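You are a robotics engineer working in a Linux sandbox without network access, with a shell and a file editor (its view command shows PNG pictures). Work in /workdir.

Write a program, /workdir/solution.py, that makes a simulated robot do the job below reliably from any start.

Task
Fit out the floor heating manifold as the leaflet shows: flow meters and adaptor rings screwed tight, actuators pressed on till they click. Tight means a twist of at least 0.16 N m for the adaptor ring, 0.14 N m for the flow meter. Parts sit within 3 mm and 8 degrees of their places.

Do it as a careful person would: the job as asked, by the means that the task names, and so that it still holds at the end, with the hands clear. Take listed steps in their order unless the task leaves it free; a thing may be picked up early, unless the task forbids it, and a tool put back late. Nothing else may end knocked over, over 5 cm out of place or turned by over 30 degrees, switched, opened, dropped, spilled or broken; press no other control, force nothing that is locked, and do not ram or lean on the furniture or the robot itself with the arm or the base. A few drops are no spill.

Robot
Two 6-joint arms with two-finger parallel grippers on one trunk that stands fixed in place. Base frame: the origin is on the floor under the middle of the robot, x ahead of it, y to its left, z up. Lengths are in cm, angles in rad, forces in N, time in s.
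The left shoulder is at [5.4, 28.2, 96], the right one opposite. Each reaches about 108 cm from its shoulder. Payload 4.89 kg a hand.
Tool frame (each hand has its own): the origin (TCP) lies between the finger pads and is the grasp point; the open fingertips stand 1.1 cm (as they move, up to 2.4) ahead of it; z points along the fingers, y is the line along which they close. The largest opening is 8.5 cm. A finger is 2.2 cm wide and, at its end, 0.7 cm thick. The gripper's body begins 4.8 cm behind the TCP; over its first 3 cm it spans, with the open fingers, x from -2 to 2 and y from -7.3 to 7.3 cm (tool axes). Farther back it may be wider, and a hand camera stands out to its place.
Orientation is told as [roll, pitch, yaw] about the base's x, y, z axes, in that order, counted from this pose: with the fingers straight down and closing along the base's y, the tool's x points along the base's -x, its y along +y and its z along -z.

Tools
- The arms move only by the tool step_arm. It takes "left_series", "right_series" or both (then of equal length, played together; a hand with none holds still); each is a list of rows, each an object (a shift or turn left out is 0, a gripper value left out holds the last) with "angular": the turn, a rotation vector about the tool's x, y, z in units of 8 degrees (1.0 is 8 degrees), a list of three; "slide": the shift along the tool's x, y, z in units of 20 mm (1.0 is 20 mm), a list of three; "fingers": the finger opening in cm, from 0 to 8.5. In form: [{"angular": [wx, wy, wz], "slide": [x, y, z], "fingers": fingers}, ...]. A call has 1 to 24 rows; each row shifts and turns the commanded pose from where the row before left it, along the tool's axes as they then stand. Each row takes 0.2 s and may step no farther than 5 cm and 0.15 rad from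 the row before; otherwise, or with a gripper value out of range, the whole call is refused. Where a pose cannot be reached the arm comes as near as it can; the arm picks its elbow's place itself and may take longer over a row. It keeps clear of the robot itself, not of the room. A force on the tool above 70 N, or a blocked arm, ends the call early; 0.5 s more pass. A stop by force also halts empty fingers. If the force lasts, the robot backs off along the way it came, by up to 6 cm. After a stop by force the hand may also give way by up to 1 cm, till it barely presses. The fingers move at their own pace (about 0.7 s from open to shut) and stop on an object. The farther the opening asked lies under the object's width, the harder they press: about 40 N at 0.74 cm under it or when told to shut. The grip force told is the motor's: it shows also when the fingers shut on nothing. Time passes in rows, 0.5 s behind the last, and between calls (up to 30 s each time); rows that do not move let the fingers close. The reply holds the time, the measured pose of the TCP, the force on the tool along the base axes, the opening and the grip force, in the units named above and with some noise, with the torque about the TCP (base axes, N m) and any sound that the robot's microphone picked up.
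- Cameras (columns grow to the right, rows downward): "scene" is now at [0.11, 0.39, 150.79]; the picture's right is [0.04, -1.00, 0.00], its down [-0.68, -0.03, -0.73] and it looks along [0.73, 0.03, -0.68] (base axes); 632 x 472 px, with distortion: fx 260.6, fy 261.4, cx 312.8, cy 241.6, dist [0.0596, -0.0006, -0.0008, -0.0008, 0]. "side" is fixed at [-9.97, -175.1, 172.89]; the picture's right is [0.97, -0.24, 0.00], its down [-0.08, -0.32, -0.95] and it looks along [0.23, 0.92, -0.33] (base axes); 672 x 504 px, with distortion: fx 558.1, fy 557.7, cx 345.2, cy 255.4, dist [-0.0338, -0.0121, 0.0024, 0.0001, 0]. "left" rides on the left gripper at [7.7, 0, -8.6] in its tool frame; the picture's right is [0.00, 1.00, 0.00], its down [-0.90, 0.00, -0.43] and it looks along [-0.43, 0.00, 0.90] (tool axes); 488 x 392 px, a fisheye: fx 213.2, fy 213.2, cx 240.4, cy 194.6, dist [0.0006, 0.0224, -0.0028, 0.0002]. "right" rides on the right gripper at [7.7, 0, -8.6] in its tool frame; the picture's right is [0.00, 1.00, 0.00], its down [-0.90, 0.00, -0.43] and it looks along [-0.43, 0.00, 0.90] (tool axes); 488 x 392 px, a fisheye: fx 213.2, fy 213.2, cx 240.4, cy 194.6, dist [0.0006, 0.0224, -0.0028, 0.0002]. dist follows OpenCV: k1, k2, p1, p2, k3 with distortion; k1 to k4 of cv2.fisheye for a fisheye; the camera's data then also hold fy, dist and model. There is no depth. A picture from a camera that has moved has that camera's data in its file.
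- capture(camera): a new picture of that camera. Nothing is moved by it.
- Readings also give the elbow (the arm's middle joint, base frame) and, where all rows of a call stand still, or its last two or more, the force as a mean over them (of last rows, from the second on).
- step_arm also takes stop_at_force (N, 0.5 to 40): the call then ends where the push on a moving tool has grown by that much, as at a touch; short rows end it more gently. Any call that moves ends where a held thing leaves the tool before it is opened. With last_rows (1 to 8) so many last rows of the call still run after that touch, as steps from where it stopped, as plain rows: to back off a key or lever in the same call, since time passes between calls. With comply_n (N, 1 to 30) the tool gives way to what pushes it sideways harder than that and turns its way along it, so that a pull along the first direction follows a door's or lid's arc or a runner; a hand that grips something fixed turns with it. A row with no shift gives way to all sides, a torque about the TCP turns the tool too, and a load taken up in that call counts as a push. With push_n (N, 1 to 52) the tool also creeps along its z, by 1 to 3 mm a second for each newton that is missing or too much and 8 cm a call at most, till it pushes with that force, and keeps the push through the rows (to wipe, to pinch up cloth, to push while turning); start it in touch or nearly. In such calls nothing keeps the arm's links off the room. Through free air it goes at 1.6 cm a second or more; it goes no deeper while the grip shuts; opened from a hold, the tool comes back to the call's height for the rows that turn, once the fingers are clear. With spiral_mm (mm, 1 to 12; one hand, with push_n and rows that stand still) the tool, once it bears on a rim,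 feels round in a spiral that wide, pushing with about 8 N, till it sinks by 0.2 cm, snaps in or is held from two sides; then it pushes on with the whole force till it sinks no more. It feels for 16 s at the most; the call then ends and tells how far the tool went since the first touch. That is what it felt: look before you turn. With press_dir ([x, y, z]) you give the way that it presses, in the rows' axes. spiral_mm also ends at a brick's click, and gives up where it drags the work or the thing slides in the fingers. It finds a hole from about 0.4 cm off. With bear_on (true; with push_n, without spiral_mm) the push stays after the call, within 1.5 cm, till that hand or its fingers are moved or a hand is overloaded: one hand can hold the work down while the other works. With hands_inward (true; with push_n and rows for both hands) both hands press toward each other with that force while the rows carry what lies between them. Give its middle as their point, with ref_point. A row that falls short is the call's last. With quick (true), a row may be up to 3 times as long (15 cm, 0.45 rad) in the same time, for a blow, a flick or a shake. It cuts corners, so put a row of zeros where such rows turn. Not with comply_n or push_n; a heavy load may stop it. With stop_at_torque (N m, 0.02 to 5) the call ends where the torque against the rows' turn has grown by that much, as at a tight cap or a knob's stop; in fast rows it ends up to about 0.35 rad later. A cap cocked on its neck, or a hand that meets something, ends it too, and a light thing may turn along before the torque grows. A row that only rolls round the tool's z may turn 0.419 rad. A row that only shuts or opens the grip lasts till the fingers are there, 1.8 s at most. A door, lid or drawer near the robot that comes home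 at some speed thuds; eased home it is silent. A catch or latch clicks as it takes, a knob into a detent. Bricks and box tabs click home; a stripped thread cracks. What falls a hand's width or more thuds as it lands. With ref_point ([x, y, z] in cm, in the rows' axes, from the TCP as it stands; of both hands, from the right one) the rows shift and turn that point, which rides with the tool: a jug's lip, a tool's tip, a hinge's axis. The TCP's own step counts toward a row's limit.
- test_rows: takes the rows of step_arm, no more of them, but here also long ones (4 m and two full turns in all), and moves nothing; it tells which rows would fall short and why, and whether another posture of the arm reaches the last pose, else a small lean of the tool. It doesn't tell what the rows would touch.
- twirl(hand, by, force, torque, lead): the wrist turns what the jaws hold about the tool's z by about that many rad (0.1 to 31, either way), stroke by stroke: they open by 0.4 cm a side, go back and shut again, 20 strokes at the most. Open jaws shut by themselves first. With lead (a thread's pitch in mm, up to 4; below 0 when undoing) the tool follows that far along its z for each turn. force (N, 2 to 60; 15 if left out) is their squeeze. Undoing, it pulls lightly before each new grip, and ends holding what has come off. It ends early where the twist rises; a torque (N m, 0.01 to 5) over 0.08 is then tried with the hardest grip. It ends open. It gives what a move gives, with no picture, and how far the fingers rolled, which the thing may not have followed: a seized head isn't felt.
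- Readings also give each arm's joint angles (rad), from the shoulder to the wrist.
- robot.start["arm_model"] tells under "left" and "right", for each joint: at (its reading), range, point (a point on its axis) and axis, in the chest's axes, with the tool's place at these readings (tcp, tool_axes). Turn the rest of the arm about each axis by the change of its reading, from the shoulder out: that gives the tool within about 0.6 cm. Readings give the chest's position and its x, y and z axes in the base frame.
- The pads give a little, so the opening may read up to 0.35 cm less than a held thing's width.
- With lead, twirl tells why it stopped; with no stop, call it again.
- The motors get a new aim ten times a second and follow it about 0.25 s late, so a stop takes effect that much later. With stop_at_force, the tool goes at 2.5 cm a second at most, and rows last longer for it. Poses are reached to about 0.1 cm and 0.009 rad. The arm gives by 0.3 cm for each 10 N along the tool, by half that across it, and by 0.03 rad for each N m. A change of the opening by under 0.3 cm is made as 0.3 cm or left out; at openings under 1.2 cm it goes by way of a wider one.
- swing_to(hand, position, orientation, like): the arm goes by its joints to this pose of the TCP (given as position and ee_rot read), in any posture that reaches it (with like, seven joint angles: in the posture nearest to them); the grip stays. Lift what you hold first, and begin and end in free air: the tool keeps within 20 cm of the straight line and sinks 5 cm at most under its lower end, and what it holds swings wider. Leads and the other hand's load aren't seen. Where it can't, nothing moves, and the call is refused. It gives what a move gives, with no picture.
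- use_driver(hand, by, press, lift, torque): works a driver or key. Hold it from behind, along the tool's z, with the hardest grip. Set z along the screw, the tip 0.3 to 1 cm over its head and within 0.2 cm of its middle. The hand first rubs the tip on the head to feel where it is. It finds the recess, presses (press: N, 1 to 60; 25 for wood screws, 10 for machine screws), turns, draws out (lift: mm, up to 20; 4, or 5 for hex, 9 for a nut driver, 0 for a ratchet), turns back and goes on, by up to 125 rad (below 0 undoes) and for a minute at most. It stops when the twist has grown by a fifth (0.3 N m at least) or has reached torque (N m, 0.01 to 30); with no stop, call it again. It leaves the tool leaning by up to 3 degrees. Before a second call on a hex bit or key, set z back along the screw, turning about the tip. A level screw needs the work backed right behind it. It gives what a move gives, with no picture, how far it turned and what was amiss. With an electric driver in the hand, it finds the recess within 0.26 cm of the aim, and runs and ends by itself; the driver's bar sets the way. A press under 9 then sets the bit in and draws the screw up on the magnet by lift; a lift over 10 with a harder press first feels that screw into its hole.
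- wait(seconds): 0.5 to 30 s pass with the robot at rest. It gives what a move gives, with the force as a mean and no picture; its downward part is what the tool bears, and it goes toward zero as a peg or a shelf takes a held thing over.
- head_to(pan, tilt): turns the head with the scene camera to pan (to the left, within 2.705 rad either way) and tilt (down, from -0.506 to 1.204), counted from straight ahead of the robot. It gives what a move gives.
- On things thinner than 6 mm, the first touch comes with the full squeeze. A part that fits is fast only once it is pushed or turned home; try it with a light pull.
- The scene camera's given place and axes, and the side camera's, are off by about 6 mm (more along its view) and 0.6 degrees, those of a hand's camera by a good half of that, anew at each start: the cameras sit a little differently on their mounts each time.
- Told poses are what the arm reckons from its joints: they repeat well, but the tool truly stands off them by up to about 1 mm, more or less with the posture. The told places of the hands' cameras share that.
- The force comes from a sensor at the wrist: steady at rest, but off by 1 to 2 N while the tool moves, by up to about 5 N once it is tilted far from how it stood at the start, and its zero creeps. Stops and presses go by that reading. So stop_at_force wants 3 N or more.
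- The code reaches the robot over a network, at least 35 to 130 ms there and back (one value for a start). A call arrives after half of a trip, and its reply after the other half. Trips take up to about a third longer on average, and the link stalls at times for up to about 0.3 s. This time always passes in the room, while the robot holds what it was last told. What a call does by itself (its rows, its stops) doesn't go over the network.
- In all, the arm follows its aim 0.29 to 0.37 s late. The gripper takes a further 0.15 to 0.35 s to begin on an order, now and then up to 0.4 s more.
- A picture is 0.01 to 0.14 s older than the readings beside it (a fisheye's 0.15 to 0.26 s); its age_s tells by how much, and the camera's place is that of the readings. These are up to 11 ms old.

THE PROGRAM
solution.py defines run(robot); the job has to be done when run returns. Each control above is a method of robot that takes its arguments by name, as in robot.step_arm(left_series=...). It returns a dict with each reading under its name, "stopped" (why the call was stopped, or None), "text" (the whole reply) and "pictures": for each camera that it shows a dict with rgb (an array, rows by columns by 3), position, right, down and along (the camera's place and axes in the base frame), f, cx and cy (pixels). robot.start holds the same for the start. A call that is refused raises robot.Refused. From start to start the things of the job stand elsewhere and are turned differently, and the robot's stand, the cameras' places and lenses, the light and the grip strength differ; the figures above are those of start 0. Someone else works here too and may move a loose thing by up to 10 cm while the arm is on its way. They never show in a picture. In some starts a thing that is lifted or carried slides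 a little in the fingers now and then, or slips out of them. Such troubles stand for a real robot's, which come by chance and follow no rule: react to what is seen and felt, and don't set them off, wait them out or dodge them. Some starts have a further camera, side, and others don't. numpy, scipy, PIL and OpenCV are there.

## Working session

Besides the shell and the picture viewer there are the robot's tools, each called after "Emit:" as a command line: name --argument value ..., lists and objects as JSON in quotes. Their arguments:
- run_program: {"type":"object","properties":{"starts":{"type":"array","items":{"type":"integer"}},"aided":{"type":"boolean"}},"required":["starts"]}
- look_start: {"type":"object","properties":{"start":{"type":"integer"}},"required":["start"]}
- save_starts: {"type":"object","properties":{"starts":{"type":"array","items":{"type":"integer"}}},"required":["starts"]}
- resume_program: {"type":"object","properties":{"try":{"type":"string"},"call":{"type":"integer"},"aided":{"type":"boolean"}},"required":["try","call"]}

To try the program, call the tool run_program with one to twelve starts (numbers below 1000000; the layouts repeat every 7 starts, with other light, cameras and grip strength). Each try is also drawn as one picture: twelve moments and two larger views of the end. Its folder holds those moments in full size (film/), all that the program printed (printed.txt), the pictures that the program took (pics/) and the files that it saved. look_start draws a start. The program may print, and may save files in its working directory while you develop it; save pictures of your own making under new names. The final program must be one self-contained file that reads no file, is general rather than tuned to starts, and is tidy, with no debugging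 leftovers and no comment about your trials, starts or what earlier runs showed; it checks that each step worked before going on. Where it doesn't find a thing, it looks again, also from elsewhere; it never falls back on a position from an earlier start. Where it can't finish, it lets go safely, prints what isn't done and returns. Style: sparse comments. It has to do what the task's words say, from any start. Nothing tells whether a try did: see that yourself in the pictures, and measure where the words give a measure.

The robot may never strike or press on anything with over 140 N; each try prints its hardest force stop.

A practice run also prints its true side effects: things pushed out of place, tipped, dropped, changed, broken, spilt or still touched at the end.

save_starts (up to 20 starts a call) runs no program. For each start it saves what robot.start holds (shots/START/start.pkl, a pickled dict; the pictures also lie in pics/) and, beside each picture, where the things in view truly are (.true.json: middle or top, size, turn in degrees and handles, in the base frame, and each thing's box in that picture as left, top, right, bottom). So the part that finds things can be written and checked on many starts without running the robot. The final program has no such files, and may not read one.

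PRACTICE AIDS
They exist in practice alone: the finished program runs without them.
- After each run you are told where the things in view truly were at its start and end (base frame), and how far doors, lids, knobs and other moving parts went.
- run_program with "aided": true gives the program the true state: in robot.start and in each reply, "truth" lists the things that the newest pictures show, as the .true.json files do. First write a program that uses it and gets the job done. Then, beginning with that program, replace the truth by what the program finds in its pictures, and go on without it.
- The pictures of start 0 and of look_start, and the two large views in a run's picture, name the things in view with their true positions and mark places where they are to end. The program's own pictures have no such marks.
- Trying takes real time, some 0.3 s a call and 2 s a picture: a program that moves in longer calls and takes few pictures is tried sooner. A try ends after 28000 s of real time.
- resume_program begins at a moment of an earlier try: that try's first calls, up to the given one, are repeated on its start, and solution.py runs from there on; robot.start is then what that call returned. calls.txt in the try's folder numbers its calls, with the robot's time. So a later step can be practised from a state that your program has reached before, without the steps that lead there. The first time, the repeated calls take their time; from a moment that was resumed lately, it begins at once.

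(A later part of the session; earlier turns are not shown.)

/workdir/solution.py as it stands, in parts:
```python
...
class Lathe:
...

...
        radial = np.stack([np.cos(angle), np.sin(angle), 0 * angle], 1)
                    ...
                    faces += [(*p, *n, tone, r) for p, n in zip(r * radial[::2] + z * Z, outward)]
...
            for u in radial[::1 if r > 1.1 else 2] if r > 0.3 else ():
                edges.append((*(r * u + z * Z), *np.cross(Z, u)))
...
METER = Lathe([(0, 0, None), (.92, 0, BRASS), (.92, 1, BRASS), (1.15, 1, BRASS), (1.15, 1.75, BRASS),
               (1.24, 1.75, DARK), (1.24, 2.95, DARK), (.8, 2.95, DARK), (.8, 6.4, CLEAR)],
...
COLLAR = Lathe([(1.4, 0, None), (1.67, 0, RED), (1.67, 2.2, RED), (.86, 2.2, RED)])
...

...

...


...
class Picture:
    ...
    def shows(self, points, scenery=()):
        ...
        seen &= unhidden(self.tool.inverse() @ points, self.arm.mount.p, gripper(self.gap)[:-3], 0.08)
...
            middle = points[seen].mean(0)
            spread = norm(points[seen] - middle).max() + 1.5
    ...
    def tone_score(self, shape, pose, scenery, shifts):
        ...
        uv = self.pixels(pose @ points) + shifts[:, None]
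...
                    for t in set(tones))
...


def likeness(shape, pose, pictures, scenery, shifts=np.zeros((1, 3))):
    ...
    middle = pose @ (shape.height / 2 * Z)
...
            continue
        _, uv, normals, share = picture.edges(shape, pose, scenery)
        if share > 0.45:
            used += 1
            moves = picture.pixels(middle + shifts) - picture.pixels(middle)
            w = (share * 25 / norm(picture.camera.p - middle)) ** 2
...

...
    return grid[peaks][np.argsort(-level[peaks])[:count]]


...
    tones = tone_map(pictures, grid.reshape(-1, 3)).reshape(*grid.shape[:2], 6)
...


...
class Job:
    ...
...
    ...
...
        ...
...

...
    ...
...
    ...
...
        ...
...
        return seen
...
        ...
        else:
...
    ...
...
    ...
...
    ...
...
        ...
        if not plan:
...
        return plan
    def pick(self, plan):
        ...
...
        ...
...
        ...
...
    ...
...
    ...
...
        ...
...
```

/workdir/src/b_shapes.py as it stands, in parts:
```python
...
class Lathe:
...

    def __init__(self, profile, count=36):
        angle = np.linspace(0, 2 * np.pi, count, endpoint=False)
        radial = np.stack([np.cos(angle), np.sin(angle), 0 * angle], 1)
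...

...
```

View /tmp/a.png

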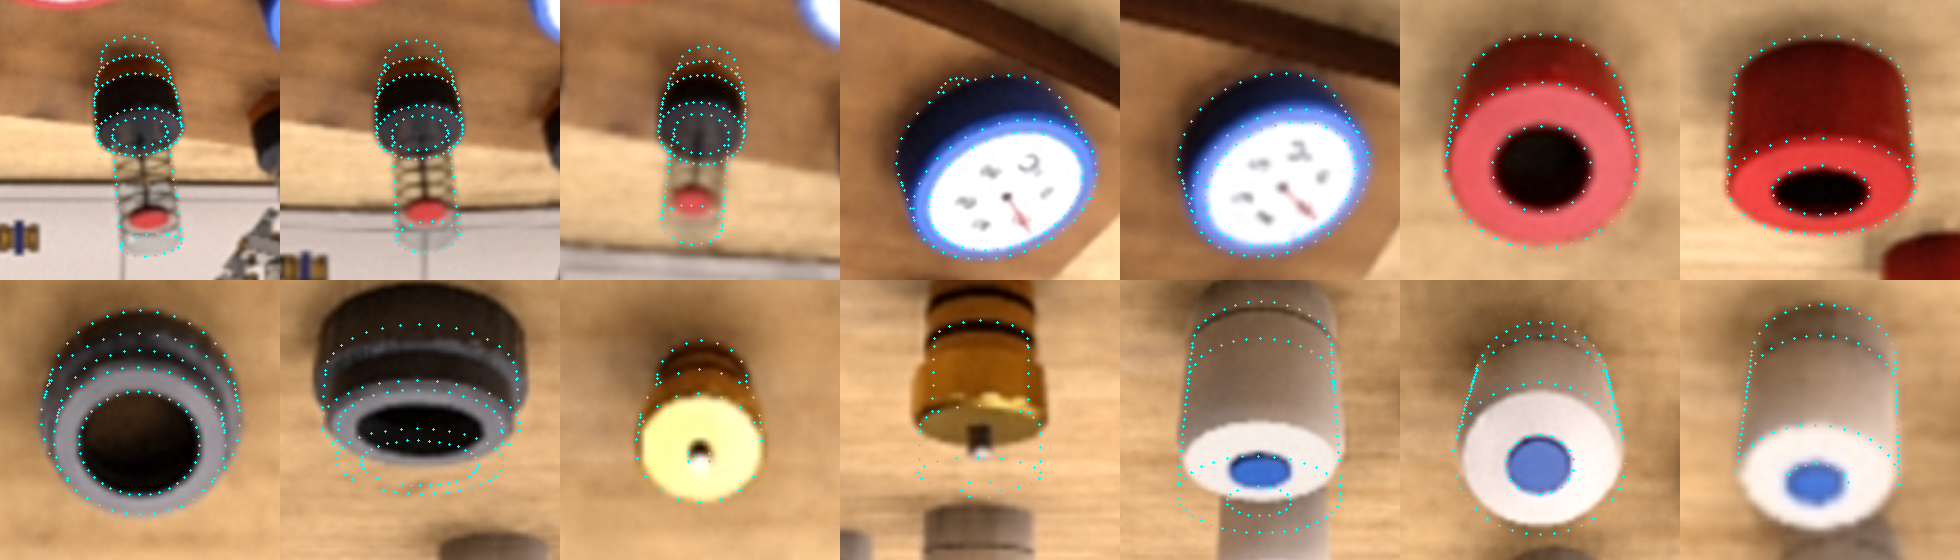

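View /tmp/b.png

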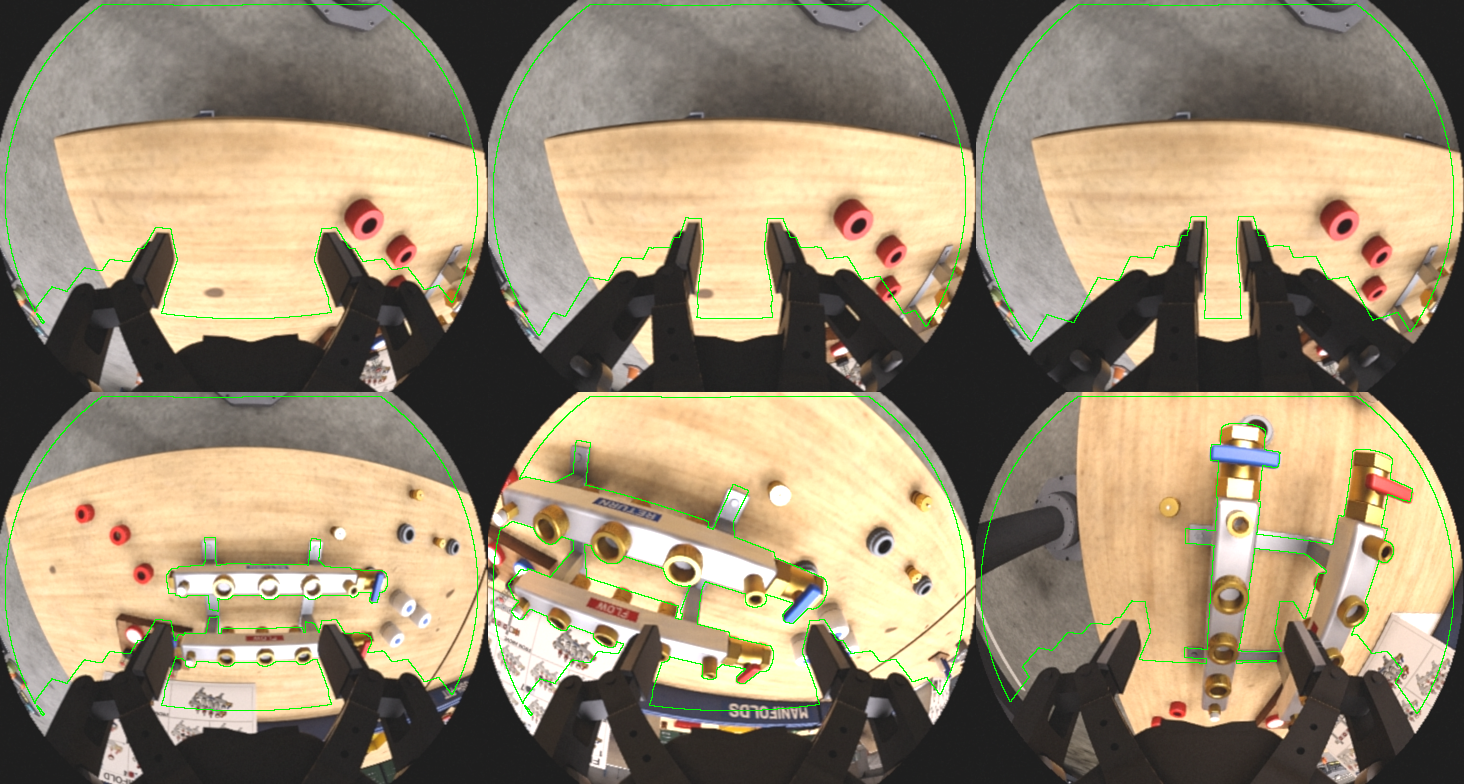

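```bash
cd /workdir/src && python - <<'E'
s=open('c_vision.py').read()
s=s.replace('''        score = sum(sample(self.tones[..., [t]], uv[:, tones == t])[..., 0] @ area[tones == t]
                    for t in set(tones))
        return score / area.sum()
''','''        values = sample(self.tones, uv)[:, np.arange(len(tones)), tones]
        score = sum(area[tones == t].sum() * np.sqrt(np.average(values[:, tones == t], 1, area[tones == t]))
                    for t in set(tones))
        return (score / area.sum()) ** 2
''')
s=s.replace('''    for picture in pictures:
        _, uv, normals, share = picture.edges(shape, pose, scenery)
        if share > 0.45:
''','''    for picture in sorted(pictures, key=lambda p: norm(p.camera.p - middle)):
        if used == 4 or not picture.shows(middle[None])[0]:
            continue
        _, uv, normals, share = picture.edges(shape, pose, scenery)
        if share > 0.45:
            used += 1
''').replace("total, weight = np.zeros((2, len(shifts))), 0.0\n","total, weight, used = np.zeros((2, len(shifts))), 0.0, 0\n")
s=s.replace('''        if seen.any():
            middle''','''        if scenery and seen.any():
            middle''')
s=s[:s.index('def blobs')]+'''def blobs(level, grid, size, count):
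    """The places on the grid where the level stands out most in a patch of that size."""
    size = size / (grid[1, 0, 0] - grid[0, 0, 0])
    level = np.minimum(level, 1).astype(np.float32)
    level = cv2.GaussianBlur(level, (0, 0), 0.6 * size) - 0.7 * cv2.GaussianBlur(level, (0, 0), 1.6 * size)
    peaks = (level == maximum_filter(level, int(1.6 * size) | 1)) & (level > 0.015)
    return grid[peaks][np.argsort(-level[peaks])[:count]]


def bench_map(pictures, grid):
    """Which cells of the grid lie on the bench top rather than over the grey floor."""
    tones = tone_map(pictures, grid.reshape(-1, 3)).reshape(*grid.shape[:2], 6)
    floor = (tones[..., GREY] + tones[..., DARK] > 0.4).astype(np.uint8)
    floor = cv2.morphologyEx(floor, cv2.MORPH_CLOSE, np.ones((3, 3)))
    return cv2.dilate(cv2.morphologyEx(floor, cv2.MORPH_OPEN, np.ones((17, 17))), np.ones((5, 5))) == 0
'''
open('c_vision.py','w').write(s)
s=open('b_shapes.py').read()
s=s.replace("def __init__(self, profile, count=36):\n        angle = np.linspace(0, 2 * np.pi, count, endpoint=False)","def __init__(self, profile, marks=()):\n        angle = np.linspace(0, 2 * np.pi, 36, endpoint=False)")
s=s.replace("        for r, z, _ in profile:\n            for u in","        for r, z, *_ in [*profile, *marks]:\n            for u in")
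s=s.replace("(.8, 2.95, DARK), (.8, 6.4, CLEAR)])","(.8, 2.95, DARK), (.8, 6.4, CLEAR)],\n              [(.52, 5.65)])")
s=s[:s.index('# width and low')]+'''# width, low: the pads' span and their lowest place on the part; stand: the height of its foot over
# the bench as laid out; tones: its colours at the height band; usual: the likeness to expect.
Kind = namedtuple('Kind', 'name shape width low stand tones band usual')
METERS = Kind('flow meter', METER, 2.48, 1.7, 1.6, [DARK, GREY], 2.6, .5)
COLLARS = Kind('locking collar', COLLAR, 3.4, 0.7, 0, [RED], 1.8, .9)
INSERTS = Kind('valve insert', INSERT, 2.08, 1.85, 0, [BRASS, DARK], 1.8, .6)
RINGS = Kind('adaptor ring', RING, 3.87, 0.3, 0, [GREY, DARK], 1.4, .8)
ACTUATORS = Kind('actuator', ACTUATOR, 4.2, 2.6, 0, [PALE, BLUE], 5.0, .6)
RED_DIAL = Kind('red thermometer', thermometer(RED), 3.95, 2.3, 0.6, [RED, PALE], 3.2, .85)
BLUE_DIAL = Kind('blue thermometer', thermometer(BLUE), 3.95, 2.3, 0.6, [BLUE, PALE], 3.2, .85)

# The height of a part's foot over its socket's top: just clear, resting in it, and home.
Step = namedtuple('Step', 'kind socket clear rest home')
STEPS = [Step(kind, socket, *heights) for kind, sockets, heights in (
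    (METERS, FLOW_PORTS, (0, -.5, -1)), (COLLARS, FLOW_PORTS, (5.4, .1, .1)),
    (RED_DIAL, [FLOW_POCKET], (0, -2, -2)), (INSERTS, RETURN_PORTS, (0, -1.63, -1.63)),
    (RINGS, RETURN_PORTS, (1.4, -.7, -1.25)), (ACTUATORS, RETURN_PORTS, (1.4, .07, -.06)),
    (BLUE_DIAL, [RETURN_POCKET], (0, -2, -2))) for socket in sockets]
TRAY = box((-3, 8.6), (-8.6, 8.6), (0, 2.6))
'''
open('b_shapes.py','w').write(s)
E
cat > d_arm.py <<'E'


# ---------------------------------------------------------------- the arms

@lru_cache(None)
def hand_skin(gap):
    solids = gripper(gap)
    return np.vstack([s.skin(0.6 if s.pose.p[2] > -5 else 1.3) for s in solids])


class Arm:
    REACH, SIDESTEP, LINK, WRIST = 81.7, 13.4, 10.0, 24.2

    def __init__(self, robot, side):
        self.robot, self.side = robot, side
        self.sign = 1 if side == 'right' else -1
        start = robot.start
        chest = Pose(np.array(start['chest position']), np.array(start['chest axes']).T)
        self.base = chest @ start['arm_model'][side]['point'][0]
        self.offset, self.mount, self.load = np.zeros(3), None, None
        self.read(start)

    def read(self, reply):
        def value(name):
            return np.array(reply[f'{self.side}_{name}'], float)

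        self.reading = Pose(value('position'), Rotation.from_euler('xyz', value('ee_rot')).as_matrix() @ FLIP)
        self.force, self.torque = value('contact_force'), value('wrist_torque')
        self.gap = float(value('finger_gap'))
        self.stopped, self.text = reply['stopped'] or '', reply['text']

    @property
    def tool(self):
        return self.reading + self.offset

    def look(self):
        shot = self.robot.capture(camera=self.side)['pictures'][self.side]
        if self.mount is None:
            axes = np.array([shot['right'], shot['down'], shot['along']]).T
            self.mount = self.reading.inverse() @ Pose(np.array(shot['position']), axes)
        return Picture(self, shot)

    def heading(self, point):
        d = (point - self.base)[:2]
        return np.arctan2(d[1], d[0]) - self.sign * np.arcsin(self.SIDESTEP / norm(d))

    def wrist(self, pose):
        """The wrist's centre, the way of its link, and the arm's forward and sideways directions."""
        centre = pose @ (-self.WRIST * Z)
        forward, sideways, _ = turn(self.heading(centre) * Z).T
        return centre, unit(np.cross(pose.R[:, 2], sideways)), forward, sideways

    def slack(self, pose):
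        centre, link, forward, _ = self.wrist(pose)
        span = centre - self.LINK * link - self.base
        return self.REACH - np.hypot(span @ forward, span[2])

    def reaches(self, pose):
        link = self.wrist(pose)[1] @ pose.R
        return self.slack(pose) > 1.6 and abs(np.arctan2(link[1], -link[0])) < 2.85 and pose.R[2, 2] < -0.4

    def within_reach(self, pose):
        for _ in range(4):
            pose = pose + self.wrist(pose)[2] * 1.1 * min(self.slack(pose) - 1.5, 0)
        return pose

    def clearance(self, pose, gap, solids, carried=None):
        """The least distance from the hand, the wrist and the carried points to the solids."""
        centre, link, _, sideways = self.wrist(pose)
        bend = centre - self.LINK * link
        joints = np.vstack([np.linspace(pose @ (-15 * Z), pose @ (-29 * Z), 5),
                            np.linspace(centre, bend - 2 * link, 4),
                            np.linspace(bend, bend - 17 * self.sign * sideways, 6)])
        points = hand_skin(round(gap, 1))
        points = pose @ (points if carried is None else np.vstack([points, carried]))
        middle, least = pose @ (-4 * Z), 3.0
        for solid in solids:
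            away = solid.distance(middle)
            if away < 15:
                least = min(least, solid.distance(points).min())
            if away < 36:
                least = min(least, solid.distance(joints).min() - 4.8)
        return least

    def rows(self, poses, step=4.6, least=1):
        rows, here = [], self.tool
        for pose in poses:
            vector = Rotation.from_matrix(here.R.T @ pose.R).as_rotvec()
            count = int(np.ceil(max(norm(pose.p - here.p) / step, norm(vector) / 0.149, least)))
            for i in range(count):
                slide = (pose.p - here.p) / count @ here.R @ turn(vector * i / count)
                rows.append({'slide': (slide / 2).tolist(),
                             'angular': (vector / count / np.radians(8)).tolist()})
            here = pose
        return rows

    def play(self, rows, **options):
        for i in range(0, len(rows), 24):
            self.read(self.robot.step_arm(**{f'{self.side}_series': rows[i:i + 24]}, **options))
            if self.stopped:
                break
        if self.load and (self.gap < self.load.kind.width - 0.6 or 'left the tool' in self.stopped):
            raise Trouble(f'the {self.load.kind.name} slipped out of the fingers')

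    def move(self, poses, fingers=None, step=4.6, rest=2, **options):
        rows = self.rows(poses, step)
        if fingers is not None:
            rows[0]['fingers'] = fingers
        self.play(rows + [{}] * rest, **options)

    def fingers(self, gap):
        self.play([{'fingers': gap}])

    def between(self, a, b):
        """Poses from a to b that never wind the last joint through its stop."""
        def split(pose):
            down = pose.R[:, 2]
            swing = unit(np.cross(-Z, down)) * np.arccos(np.clip(-down[2], -1, 1))
            level = turn(-swing) @ pose.R @ FLIP
            heading = self.heading(pose @ (-self.WRIST * Z))
            yaw = np.arctan2(level[1, 0], level[0, 0]) - heading
            return np.r_[pose.p, swing, heading + (yaw + np.pi) % (2 * np.pi) - np.pi]

        a, b = split(a), split(b)
        angle = np.hypot(1.1 * norm(b[3:6] - a[3:6]), b[6] - a[6])
        count = int(np.ceil(max(norm(b[:3] - a[:3]) / 4.4, angle / 0.14, 1)))
        return [self.within_reach(Pose(v[:3], turn(v[3:6]) @ attitude(v[6], 0)))
                for v in np.linspace(a, b, count + 1)]
E
cat > e_plan.py <<'E'


# ---------------------------------------------------------------- choosing grips

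class Part:
    def __init__(self, kind, pose, fitted=False):
        self.kind, self.pose, self.fitted = kind, pose, fitted

    @property
    def solids(self):
        return [s.at(self.pose) for s in self.kind.shape.solids]

    @property
    def middle(self):
        return self.pose @ (self.kind.shape.height / 2 * Z)


# way: the tool's poses from the grip out to where it can rise freely.
Approach = namedtuple('Approach', 'cost way')
Plan = namedtuple('Plan', 'cost arm hold pick put')
YAWS = sorted(np.arange(-2.8, 2.81, 0.2), key=abs)
TILTS = sorted(np.arange(-0.5, 0.86, 0.05), key=lambda t: abs(t - 0.01))
RISES = (1.2, 2.5, 4, 6, 8, 10.5, 13)
PLAY = 0.8


def grip_on(kind, tilt):
    """The tool's pose in the part's frame."""
    inset = np.clip(0.9 * np.tan(tilt), -0.6, 0.6)
    height = kind.low + (1.1 - abs(inset)) * abs(np.sin(tilt))
    axes = attitude(0, tilt)
    return Pose(height * Z - axes @ (inset, 0, fingertip(kind.width)), axes)


def spun(pose, yaw):
    return Pose(pose.p, pose.R @ turn(yaw * Z))


def crowding(clearance):
    return np.inf if clearance < 0 else 0.8 * max(0.8 - clearance, 0) + 4 * max(0.3 - clearance, 0)


def approach(arm, kind, place, grip, solids, limit, top, loose):
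    """The best way for the open hand to and from a grip on a part at that place, up to the height
    top. A loose part may be drawn out sideways from under what overhangs it."""
    best = Approach(limit, None)
    gap = kind.width + PLAY
    carried = grip.inverse() @ np.vstack([s.skin(0.8) for s in kind.shape.solids]) if loose else None
    ahead = arm.heading(place.p) - np.arctan2(place.R[1, 0], place.R[0, 0])
    for yaw in YAWS:
        tool = spun(place, ahead + yaw) @ grip
        cost = 0.12 * abs(yaw)
        if cost >= best.cost:
            break
        if not (arm.reaches(tool) and arm.reaches(tool + max(top - tool.p[2], 0) * Z)):
            continue
        snug = arm.clearance(tool, gap, solids)
        for shift in (0, 1.2, -1.2, 2.5, -2.5) if loose else (0,):
            way = [tool, tool + (shift * unit(np.cross(tool.R[:, 1], Z)) + 0.3 * Z)][:2 if shift else 1]
            least, base = snug, cost + 0.15 * abs(shift)
            if not arm.reaches(way[-1]):
                continue
            for rise in RISES:
                if base + crowding(least) >= best.cost:
                    break
                raised = way[-1] + rise * Z
                least = min(least, arm.clearance(raised, gap, solids))
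                if loose:
                    least = min(least, 0.3 + min(s.distance(raised @ carried).min() for s in solids))
            if base + crowding(least) < best.cost:
                best = Approach(base + crowding(least), way)
    return best


def plan_carry(arms, part, goal, solids, best=Plan(3.0, None, None, None, None)):
    """The best arm and grip to take the part to the goal, if it beats the plan given."""
    kind, top = part.kind, goal.p[2] + 7
    near = [[s for s in solids if s.distance(p.p) < 40] for p in (part.pose, goal)]
    for tilt, (arm, handicap) in product(TILTS, arms):
        cost, grip = abs(tilt) + handicap, grip_on(kind, tilt)
        if cost >= best.cost:
            continue
        put = approach(arm, kind, goal, grip, near[1], best.cost - cost, top + kind.low + 2, False)
        if put.way:
            pick = approach(arm, kind, part.pose, grip, near[0], best.cost - cost - put.cost, top, True)
            if pick.way:
                best = Plan(cost + put.cost + pick.cost, arm, grip.inverse(), pick.way, put.way)
    return best


def plan_strokes(arms, kind, place, solids):
    """The arm, grip and span of yaws for turning a part about its upright axis."""
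    best = (np.inf, None)
    solids = [s for s in solids if s.distance(place.p) < 40]
    gap = kind.width + 0.7
    for tilt, (arm, handicap) in product(np.arange(0, 0.75, 0.07), arms):
        if tilt + handicap + 0.8 >= best[0]:
            continue
        grip, run = grip_on(kind, tilt), []
        for yaw in arm.heading(place.p) + np.arange(-2.61, 2.62, 0.145):
            tool = spun(place, yaw) @ grip
            room = arm.clearance(tool, gap, solids) if arm.reaches(tool) else 0
            run = (run + [(yaw, room)])[-21:] if room > 0.15 else []
            for first in range(0, len(run) - 3, 2):
                span = yaw - run[first][0]
                cost = tilt + handicap + 2.4 / span + crowding(min(r for _, r in run[first:]) + 0.2)
                if cost < best[0]:
                    best = (cost, (arm, grip, run[first][0], yaw))
    return best[1]
E
cat > f_job.py <<'E'


# ---------------------------------------------------------------- the job

BENCH_HEIGHT = 74.0
TIGHT = 0.28


def note(*a): pass


class Job:
    def __init__(self, robot):
        self.robot = robot
        self.arms = [Arm(robot, 'right'), Arm(robot, 'left')]
        self.manifold = self.tray = self.on_bench = self.active = None
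        self.parts = []

    # -------- what stands where

    @property
    def bench(self):
        return self.manifold.p[2] if self.manifold else BENCH_HEIGHT

    def scenery(self, *without):
        solids = [s.at(self.manifold) for s in MANIFOLD] + ([TRAY.at(self.tray)] if self.tray else [])
        return solids + [s for part in self.parts if part not in without for s in part.solids]

    def obstacles(self, *without, socket=None):
        """Like scenery, with the bench; the tops that are known well count for less."""
        solids = [s.at(self.manifold) for s in MANIFOLD
                  if socket is None or norm((s.pose.p - socket)[:2]) > 0.1 or not s.round]
        solids += [TRAY.at(self.tray + -0.5 * Z)] if self.tray else []
        solids.append(box((0, 200), (-150, 150), (0, self.bench - 0.5)))
        return solids + [s for part in self.parts if part not in without for s in part.solids]

    def seat(self, step, height):
        return self.manifold @ Pose(step.socket + height * Z, UPRIGHT)

    # -------- moving

    def parking(self, arm):
        return Pose(np.array([52, -48 * arm.sign, self.bench + 32]), attitude(0, 0))

    def use(self, arm):
        if self.active not in (None, arm):
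            self.travel(self.active, self.parking(self.active))
        self.active = arm

    def travel(self, arm, goal, fingers=None):
        """Takes the hand up, across and down to the goal."""
        solids = self.obstacles(arm.load) + [box((0, 200), (-150, 150), (0, self.bench + 7.5))]
        here, gap = arm.tool, max(arm.gap, fingers or 0)
        carried = None
        if arm.load:
            carried = arm.hold @ np.vstack([s.skin(0.8) for s in arm.load.kind.shape.solids])
        for height in np.arange(min(here.p[2], goal.p[2]), self.bench + 40, 1.5):
            across = arm.between(*(p + max(height - p.p[2], 0) * Z for p in (here, goal)))
            if all(arm.clearance(pose, gap, solids, carried) > 1.2 for pose in across):
                break
        if norm(across[0].p - here.p) < 0.1:
            across = across[1:]
        elif fingers is not None and fingers > arm.gap + 0.3:
            arm.move(across[:1], rest=0)
            across = across[1:]
        arm.move(across + [goal] * bool(norm(across[-1].p - goal.p) > 0.01), fingers)
        if arm.stopped or norm(arm.tool.p - goal.p) > 1:
            raise Trouble(f'the {arm.side} hand did not get through')

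    def view(self, arm, target, yaw, tilt, distance):
        """A picture of the target from about that far and that way."""
        axes = attitude(arm.heading(target) + yaw, tilt)
        pose = arm.within_reach(Pose(target - distance * axes[:, 2], axes))
        solids = self.obstacles(arm.load)
        while arm.clearance(pose, 8.5, solids) < 2.5:
            pose = arm.within_reach(pose + Z)
        self.use(arm)
        self.travel(arm, pose, 8.5)
        return arm.look()

    def move_both(self, goals):
        ways = [arm.between(arm.tool, goal)[-1:] for arm, goal in zip(self.arms, goals)]
        count = max(len(arm.rows(way)) for arm, way in zip(self.arms, ways))
        series = [[{**row, 'fingers': 8.5} for row in arm.rows(way, least=count) + [{}] * 2]
                  for arm, way in zip(self.arms, ways)]
        for i in range(0, count + 2, 24):
            reply = self.robot.step_arm(right_series=series[0][i:i + 24], left_series=series[1][i:i + 24])
            for arm in self.arms:
                arm.read(reply)

    # -------- finding things

    def survey(self, shift=0.0):
        """Pictures of the whole bench from both hands."""
        if self.active:
            self.use(None)
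        pictures = []
        for x, y, z, yaw, tilt in ((73, 43, 25, 0, 0), (90, 43, 24, 0, .1), (90, 19, 24, 0, .1),
                                   (74, 17, 27, 0, 0), (84, 20, 25, 1.5, 0), (52, 48, 32, 0, 0)):
            self.move_both([Pose(np.array([x + shift, (shift - y) * arm.sign, self.bench + z]),
                                 attitude(yaw * arm.sign, tilt)) for arm in self.arms])
            if z < 30:
                pictures += [arm.look() for arm in self.arms]
        return pictures

    def calibrate(self, arm, overview):
        target = self.manifold @ (3, np.clip(-40 * arm.sign - self.manifold.p[1], -3, 6), 9.6)
        views = ((0, .75, 7), (0, 0, 6), (-1.5, 0, 7), (1.5, 0, 7), (.6, .5, 6), (-.6, .5, 8))
        pictures = [self.view(arm, target, -yaw * arm.sign, *rest) for yaw, *rest in views]
        seen, agreement = calibrate(arm, pictures + overview, self.manifold, MANIFOLD)
        note('calibrated', arm.side, seen.p, agreement, arm.mount.p)
        if agreement < 0.55:
            raise Trouble(f'the {arm.side} camera does not agree with the manifold')
        return seen

    def find_manifold(self):
        pictures = []
        for shift in (0, -4, 4):
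            pictures += self.survey(shift)
            score, pose = spot_manifold(pictures, self.bench)
            if score > 0.4:
                break
        else:
            raise Trouble('the manifold is not to be seen')
        self.manifold = pose
        for arm in self.arms[::-1]:
            seen = self.calibrate(arm, [p for p in pictures if p.arm is arm][2:4])
            if arm.side == 'left':
                self.manifold = seen
            else:
                arm.offset = arm.offset + self.manifold.p - seen.p
        self.on_bench = bench_map(pictures, self.grid(0))
        return pictures

    def grid(self, height):
        return plan_grid((45, 112), (-75, 66), self.bench + height, 0.5)

    def missing(self):
        kinds = [step.kind for step in STEPS]
        for part in self.parts:
            kinds.remove(part.kind)
        return kinds

    def find_standing(self, pictures):
        """Adds the missing parts that the pictures show standing on the bench or in the tray."""
        scenery, found = self.scenery(), []
        for kind in {kind.name: kind for kind in self.missing()}.values():
            grid = self.grid(kind.stand + kind.band)
            level = np.zeros(grid.shape[:2])
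            level[self.on_bench] = tone_map(pictures, grid[self.on_bench], scenery)[:, kind.tones].sum(1)
            for point in blobs(level, grid, kind.shape.radius, 14):
                if min(s.distance(point) for s in scenery) > 0.3:
                    pose = Pose(point - kind.band * Z, UPRIGHT)
                    score, pose = best_shift(kind.shape, pose, pictures, scenery, 1.4, 0.2)
                    found.append((score / kind.usual, Part(kind, pose)))
        for score, part in sorted(found, key=lambda f: -f[0]):
            room = [norm((part.pose.p - other.pose.p)[:2]) - other.kind.shape.radius for other in self.parts]
            if score > 0.6 and part.kind in self.missing() and min(room, default=9) > 0.8:
                self.parts.append(part)
                note('found', part.kind.name, part.pose.p, score)
        self.place_tray()

    def place_tray(self):
        dials = [part.pose.p for kind in (RED_DIAL, BLUE_DIAL) for part in self.parts
                 if part.kind is kind and not part.fitted]
        if len(dials) == 2 and abs(norm(dials[1] - dials[0]) - 7) < 1:
            along = unit((dials[1] - dials[0]) * (1, 1, 0))
            self.tray = Pose(np.r_[np.mean(dials, 0)[:2], self.bench],
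                             np.array([np.cross(along, Z), along, Z]).T)

    def look_again(self, pictures=None):
        self.parts = [part for part in self.parts if part.fitted]
        self.find_standing(pictures or self.survey())

    def locate(self, part, picture, reach):
        """Corrects a part's place by the picture; says whether it is still about there."""
        shape, scenery = part.kind.shape, self.scenery(part)
        score, pose = best_shift(shape, part.pose, [picture], scenery, reach, 0.1)
        note('locate', part.kind.name, score / part.kind.usual, pose.p - part.pose.p)
        if score < 0.55 * part.kind.usual:
            return False
        x, agreement = adjust([0, 0], lambda x: [(picture, shape, pose + (*x, 0), scenery)], (2, 1.4), 1)
        part.pose = pose + (*x, 0)
        note('  refined', x, agreement)
        return True

    # -------- handling

    def arm_choice(self):
        return [(arm, 0.1 * (arm is not self.active)) for arm in self.arms]

    def plan(self, step):
        best, chosen = Plan(3.0, None, None, None, None), None
        for part in self.parts:
            if part.kind is step.kind and not part.fitted:
                plan = plan_carry(self.arm_choice(), part, self.seat(step, step.rest),
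                                  self.obstacles(part, socket=step.socket), best)
                if plan is not best:
                    best, chosen = plan, part
        if chosen is None:
            raise Trouble(f'no {step.kind.name} is found within reach')
        return chosen, best

    def pick(self, part, plan):
        arm, kind = plan.arm, part.kind
        self.use(arm)
        tips = plan.pick[-1] @ (fingertip(kind.width) * Z)
        rise = max(self.bench + 9.5 - tips[2], 5) * Z
        self.travel(arm, plan.pick[-1] + rise, 7)
        before = part.pose.p
        if not self.locate(part, arm.look(), 1.0):
            raise Trouble(f'the {kind.name} is no longer where it was')
        way = [pose + (part.pose.p - before) for pose in plan.pick]
        arm.move([way[-1] + rise], kind.width + PLAY, rest=4)
        arm.move(way[::-1], step=0.5, stop_at_force=6)
        note('at grip', arm.tool.p - way[0].p, arm.force, arm.stopped)
        if arm.stopped:
            raise Trouble(f'the fingers met something on their way to the {kind.name}')
        arm.fingers(0)
        note('gripped', arm.gap, arm.force)
        if abs(arm.gap - kind.width) > 0.35:
            raise Trouble(f'the fingers missed the {kind.name}')
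        arm.load, arm.hold = part, plan.hold
        arm.play([{}] * 2)
        self.check_hold(arm, arm.look())
        arm.move(way[1:] + [way[-1] + 2.5 * Z], step=0.8, rest=0)

    def check_hold(self, arm, picture):
        shape = arm.load.kind.shape
        centre = arm.hold @ (arm.load.kind.low * Z)

        def held(x):
            twist = turn(x[2] / 3 * Y)
            return Pose(centre + (x[0], 0, x[1]) + twist @ (arm.hold.p - centre), twist @ arm.hold.R)

        x, agreement = adjust([0, 0, 0], lambda x: [(picture, shape, picture.tool @ held(x), ())], (3, 2, 1.4), 3)
        note('hold', x, agreement)

    def sight_socket(self, step, picture):
        """How far the manifold near this socket shows off its place, for the arm as it stands."""
        arm = picture.arm
        shapes = [(shape, self.manifold @ Pose(p, UPRIGHT)) for shape, p in SOCKETS]
        shapes += [(part.kind.shape, part.pose) for part in self.parts if part.fitted]
        shapes = [s for s in shapes if norm((s[1].p - self.manifold @ step.socket)[:2]) < 7]
        hiding = self.scenery(arm.load)
        if arm.load:
            hiding += [s.at(arm.tool @ arm.hold) for s in arm.load.kind.shape.solids]

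        def sights(x):
            moved = [s._replace(pose=s.pose + (*x, 0)) for s in hiding]
            return [(picture, shape, pose + (*x, 0), moved) for shape, pose in shapes]

        x, agreement = adjust([0, 0], sights, (3, 2, 1.4), 10)
        note('socket', x, agreement)
        return np.r_[x, 0] if agreement > 0.4 and norm(x) < 0.4 else np.zeros(3)

    def put(self, step, plan):
        arm, part = plan.arm, plan.arm.load
        tool = plan.put[0]
        self.travel(arm, tool + (step.clear - step.rest + 0.8) * Z)
        picture = arm.look()
        self.check_hold(arm, picture)
        shift = self.sight_socket(step, picture)
        tool, free = tool + shift, arm.force
        arm.move([tool + (step.clear - step.rest + 0.4) * Z, tool + -0.6 * Z], step=0.35, stop_at_force=8)
        short = (arm.tool.p - tool.p)
        note('put', short, arm.force - free, arm.stopped)
        if short[2] > 0.3:
            raise Trouble(f'the {part.kind.name} did not go in')
        if part.kind is ACTUATORS:
            arm.play([{}] * 12, push_n=34, press_dir=(-Z @ arm.tool.R).tolist())
            note('press', arm.tool.p - tool.p, arm.force - free, arm.text.split('\n')[-1])
        arm.load = None
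        arm.fingers(part.kind.width + PLAY)
        part.pose, part.fitted = self.seat(step, step.rest), True
        return shift

    def screw(self, step, part):
        kind = step.kind
        solids = self.obstacles(part, socket=step.socket)
        arm, grip, low, high = plan_strokes(self.arm_choice(), kind, self.seat(step, step.home), solids)
        note('strokes', arm.side, np.arccos(-grip.R[2, 2]), low, high)
        gap, lead = kind.width + 0.7, (step.rest - step.home) / (6 * np.pi)
        if arm is not self.active:
            self.withdraw(self.active)
        else:
            self.withdraw(arm)
        self.use(arm)
        middle = spun(self.seat(step, step.rest), (low + high) / 2) @ grip
        self.travel(arm, middle + 5 * Z, gap)
        shift = self.sight_socket(step, arm.look())

        def tool(yaw, turned, push=0.0):
            height = max(step.rest - lead * turned, step.home) - push
            return spun(self.seat(step, height), yaw) @ grip + shift

        arm.move([tool((low + high) / 2, 0)], step=0.5, rest=0, stop_at_force=6)
        yaw, turned = (low + high) / 2, 0.0
        while turned < 30:
            arm.move([tool(y, turned) for y in np.linspace(yaw, high, int((high - yaw) / 0.147) + 2)[1:]])
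            f0, t0 = arm.force, arm.torque
            arm.fingers(0)
            f1 = arm.force
            yaws = np.linspace(high, low, int((high - low) / 0.147) + 2)[1:]
            arm.move([tool(y, turned + high - y, 0.15) for y in yaws], stop_at_torque=0.15)
            axes = arm.tool.R @ grip.R.T
            yaw = (np.arctan2(axes[1, 0], axes[0, 0]) - low + 1) % (2 * np.pi) + low - 1
            turned += high - yaw
            note('stroke', round(turned, 2), f1 - f0, arm.force - f0, arm.torque - t0, arm.gap, arm.stopped[:60])
            if arm.stopped:
                for _ in range(6):
                    yaw -= 0.1
                    arm.move([tool(yaw, turned)], rest=3)
                    note('  tighten', arm.force - f0, arm.torque - t0)
                    if (arm.torque - t0)[2] > TIGHT:
                        break
                arm.fingers(gap)
                break
            arm.fingers(gap)
        part.pose = self.seat(step, step.home)

    def withdraw(self, arm):
        arm.move([arm.within_reach(arm.tool + 5 * Z)], step=1.2)

    def verify(self, step, part):
        arm = self.active
        self.withdraw(arm)
        picture = arm.look()
        scenery, shape = self.scenery(part), part.kind.shape
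        shifts = np.outer(np.arange(-0.6, 1.5, 0.05), Z)
        edge, tone = likeness(shape, self.seat(step, step.home), [picture], scenery, shifts)
        score = edge * (0.4 + tone)
        note('verify', shifts[score.argmax(), 2], score.max() / part.kind.usual, self.sight_socket(step, picture))

    def fit(self, step):
        part, plan = self.plan(step)
        note('plan', step.kind.name, plan.arm.side, round(plan.cost, 2), 'tilt', np.arccos(-plan.hold.R[2, 2]), len(plan.pick))
        self.pick(part, plan)
        self.put(step, plan)
        if step.kind in (METERS, RINGS):
            self.screw(step, part)
        self.verify(step, part)

    def run(self):
        self.look_again(self.find_manifold())
        for step in STEPS:
            for attempt in range(2):
                try:
                    self.fit(step)
                    break
                except Trouble as trouble:
                    print(trouble)
                    arm = self.active
                    arm.load = None
                    arm.fingers(min(arm.gap + 1, 8.5))
                    self.withdraw(arm)
                    self.look_again()
        self.use(None)


def run(robot):
    Job(robot).run()
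E
cd ../dev; cat > t4.py <<'E'
from t2 import *
class FR:
    def __init__(s,n): s.start=pickle.load(open('/workdir/shots/%d/start.pkl'%n,'rb'))
def note(*a): 
    if a[0]=='found' and a[3]>0.8: return
    print('   ',*[np.round(x,2) if not isinstance(x,str) else x for x in a])
import lib; lib.note=note
for s in map(int,sys.argv[1:]):
    A,P,M,T=setup(s); J=Job(FR(s)); J.manifold=M; t=time.time()
    J.on_bench=bench_map(P,J.grid(0)); J.look_again(P)
    print('start',s,len(J.parts),round(time.time()-t,1))
    for st in STEPS:
        t=time.time()
        try: part,pl=J.plan(st)
        except Trouble as e: print(e); continue
        J.active=pl.arm
        yw=lambda p:np.arctan2(-p.R[0,1],p.R[1,1])
        msg='%s %s %s cost %.2f tilt %.2f yaws %.1f %.1f via %d %.1fs'%(st.kind.name[-6:],part.pose.p[:2].round(),pl.arm.side[0],pl.cost,np.arcsin(pl.hold.R[0,2]*-1),yw(pl.pick[0]),yw(pl.put[0]),len(pl.pick),time.time()-t)
        part.pose=J.seat(st,st.home); part.fitted=True
        if st.kind in (METERS,RINGS):
            t=time.time(); r=plan_strokes(J.arm_choice(),st.kind,part.pose,J.obstacles(part,socket=st.socket))
            msg+=' | %s %.2f %.2f..%.2f %.1fs'%(r[0].side[0],np.arccos(-r[1].R[2,2]),r[2],r[3],time.time()-t) if r else ' NO STROKES'
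            if r: J.active=r[0]
        if pl.cost>0.5 or '|' in msg: print('  ',msg)
E
python t4.py 0 1 3 > /tmp/o1 2>&1 & python t4.py 4 5 6 > /tmp/o2 2>&1; wait; cat /tmp/o1 /tmp/o2
```

```text
    found flow meter [100.  -19.   75.6] 0.78
start 0 17 11.6
    meter [ 98. -30.] r cost 0.35 tilt 0.20 yaws 0.4 0.2 via 1 0.4s | r 0.21 -0.77..1.55 0.4s
    meter [ 99. -24.] r cost 0.32 tilt 0.25 yaws 0.2 0.7 via 1 0.3s | l 0.35 -1.35..0.25 1.1s
    meter [100. -19.] r cost 0.50 tilt 0.35 yaws 0.1 0.8 via 1 0.6s | l 0.35 -1.58..0.16 1.4s
   collar [ 80. -23.] r cost 0.52 tilt 0.45 yaws 0.1 -0.2 via 1 1.0s
   ometer [ 93. -27.] r cost 1.35 tilt 0.70 yaws 0.0 -0.2 via 2 4.6s
   r ring [72. 27.] l cost 0.05 tilt 0.05 yaws -0.0 -0.4 via 1 0.3s | l 0.00 -1.46..1.44 0.6s
   r ring [73. 44.] l cost 0.02 tilt -0.00 yaws 0.2 -0.4 via 1 7.1s | l 0.00 -1.39..1.51 0.7s
   r ring [81. 20.] l cost 0.54 tilt -0.15 yaws 1.1 -0.3 via 2 5.4s | l 0.00 -1.32..1.58 0.7s
   ometer [ 94. -20.] r cost 0.90 tilt 0.10 yaws -0.3 1.1 via 2 8.1s
    found adaptor ring [84.9 51.1 74. ] 0.8
    found flow meter [ 85.8 -20.   75.6] 0.75
start 1 16 11.9
    meter [ 84. -25.] r cost 0.42 tilt 0.30 yaws 0.2 0.3 via 1 0.3s | l 0.42 -1.60..0.72 0.9s
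    meter [ 86. -20.] l cost 0.50 tilt 0.50 yaws -0.5 -0.2 via 1 0.9s | l 0.14 -1.39..0.79 1.1s
no flow meter is found within reach
   ometer [ 80. -22.] l cost 0.93 tilt 0.35 yaws -0.6 -0.1 via 2 1.8s
   r ring [73. 34.] l cost 0.00 tilt -0.00 yaws 0.1 -0.3 via 1 0.2s | l 0.00 -0.77..2.13 0.6s
   r ring [85. 51.] l cost 0.00 tilt -0.00 yaws 0.3 -0.3 via 1 0.2s | l 0.00 -1.28..1.62 0.7s
   r ring [79. 44.] l cost 0.00 tilt -0.00 yaws 0.2 -0.2 via 1 0.1s | l 0.00 -1.20..1.70 0.4s
   tuator [84. 25.] l cost 0.58 tilt -0.05 yaws -0.0 -0.8 via 2 5.8s
   ometer [ 81. -15.] l cost 0.88 tilt 0.20 yaws -0.5 -0.9 via 2 7.2s
start 3 17 12.0
    meter [ 94. -28.] r cost 0.32 tilt 0.15 yaws -0.6 0.2 via 1 0.4s | r 0.21 -0.77..1.55 0.4s
    meter [ 93. -33.] r cost 0.35 tilt 0.25 yaws -0.4 0.7 via 1 0.4s | l 0.35 -1.35..0.25 1.2s
    meter [ 93. -38.] r cost 0.50 tilt 0.35 yaws -0.1 0.8 via 1 0.6s | l 0.35 -1.58..0.16 1.5s
   collar [ 85. -18.] r cost 0.67 tilt 0.45 yaws 1.3 -0.2 via 1 2.0s
   ometer [ 87. -36.] r cost 1.30 tilt 0.65 yaws -0.1 -0.2 via 2 3.9s
   r ring [72. 18.] l cost 0.05 tilt 0.05 yaws -0.2 -0.4 via 1 0.3s | l 0.00 -0.88..2.02 0.6s
   r ring [78. 35.] l cost 0.02 tilt -0.00 yaws 0.1 -0.4 via 1 0.2s | l 0.00 -1.39..1.51 0.7s
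   r ring [82. 43.] l cost 0.02 tilt -0.00 yaws 0.2 -0.3 via 1 0.1s | l 0.00 -1.32..1.58 0.7s
   ometer [ 88. -29.] r cost 0.85 tilt 0.10 yaws -0.0 1.1 via 2 9.8s
start 4 17 12.2
    meter [ 97. -44.] r cost 0.27 tilt 0.10 yaws 0.4 0.1 via 1 0.6s | r 0.00 -0.89..2.01 0.1s
    meter [ 97. -38.] r cost 0.28 tilt 0.15 yaws 0.5 0.6 via 1 0.7s | r 0.07 -0.96..1.65 0.7s
    meter [ 98. -33.] r cost 0.25 tilt 0.20 yaws -0.0 0.7 via 1 0.2s | r 0.14 -0.32..1.13 1.5s
   collar [ 78. -28.] r cost 0.54 tilt 0.20 yaws 0.8 0.7 via 2 1.6s
   ometer [ 91. -41.] r cost 0.95 tilt 0.30 yaws -0.1 0.9 via 2 4.6s
   insert [84.  4.] l cost 0.57 tilt -0.10 yaws 0.1 0.8 via 1 5.2s
   r ring [74. 10.] r cost 0.15 tilt -0.00 yaws 0.1 0.1 via 1 8.7s | r 0.00 -0.87..2.03 0.4s
   r ring [87. 21.] l cost 0.20 tilt 0.10 yaws -0.1 -0.5 via 1 9.3s | r 0.00 -0.79..2.11 0.6s
   r ring [82. 10.] l cost 0.78 tilt -0.00 yaws 0.8 -0.4 via 1 6.8s | l 0.00 -1.44..1.46 0.8s
   ometer [ 92. -34.] r cost 0.75 tilt -0.00 yaws -0.1 1.0 via 2 10.5s
    found valve insert [74. 13. 74.] 0.72
start 5 17 13.1
    meter [ 94. -48.] r cost 0.12 tilt -0.00 yaws -0.4 0.0 via 1 0.2s | r 0.00 -0.42..2.48 0.2s
    meter [ 92. -43.] r cost 0.08 tilt -0.00 yaws -0.4 0.5 via 1 0.2s | r 0.00 -0.93..1.97 0.7s
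    meter [ 90. -38.] r cost 0.76 tilt 0.20 yaws 1.5 -0.4 via 1 4.9s | r 0.00 -0.14..2.76 0.7s
   ometer [ 88. -48.] r cost 0.80 tilt 0.15 yaws -0.2 0.8 via 2 6.2s
no valve insert is found within reach
   r ring [74.  8.] r cost 0.00 tilt -0.00 yaws 0.5 0.0 via 1 0.2s | r 0.00 -1.00..1.90 0.3s
   r ring [67. 15.] r cost 0.00 tilt -0.00 yaws 0.6 0.1 via 1 0.1s | r 0.00 -0.92..1.98 0.3s
   r ring [86. 10.] r cost 0.25 tilt 0.25 yaws 0.4 0.2 via 1 0.7s | r 0.00 -0.84..2.06 0.3s
   tuator [97. 14.] l cost 0.65 tilt 0.55 yaws -0.2 -0.6 via 1 3.8s
   ometer [ 86. -41.] r cost 0.78 tilt -0.00 yaws -0.2 1.0 via 2 13.6s
    found flow meter [100.2 -21.5  75.6] 0.76
start 6 17 12.5
    meter [ 94. -30.] r cost 0.25 tilt 0.15 yaws -0.0 0.2 via 1 0.1s | r 0.21 -0.77..1.55 0.3s
    meter [ 97. -26.] r cost 0.30 tilt 0.25 yaws 0.0 0.7 via 1 0.2s | l 0.35 -1.35..0.25 1.2s
    meter [100. -22.] r cost 0.50 tilt 0.35 yaws 0.1 0.8 via 1 0.6s | l 0.35 -1.58..0.16 1.4s
   collar [ 80. -23.] r cost 0.54 tilt 0.45 yaws 0.1 -0.2 via 1 1.1s
   ometer [ 90. -26.] r cost 1.35 tilt 0.70 yaws 0.0 -0.2 via 2 4.7s
   r ring [76. 32.] l cost 0.05 tilt 0.05 yaws 0.1 -0.4 via 1 0.3s | l 0.00 -1.46..1.44 0.6s
   r ring [70. 24.] l cost 0.02 tilt -0.00 yaws -0.1 -0.4 via 1 0.2s | l 0.00 -1.39..1.51 0.7s
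   r ring [74. 44.] l cost 0.02 tilt -0.00 yaws 0.2 -0.3 via 1 0.1s | l 0.00 -1.32..1.58 0.7s
   ometer [ 94. -20.] r cost 0.88 tilt 0.10 yaws -0.1 1.1 via 2 7.5s
```

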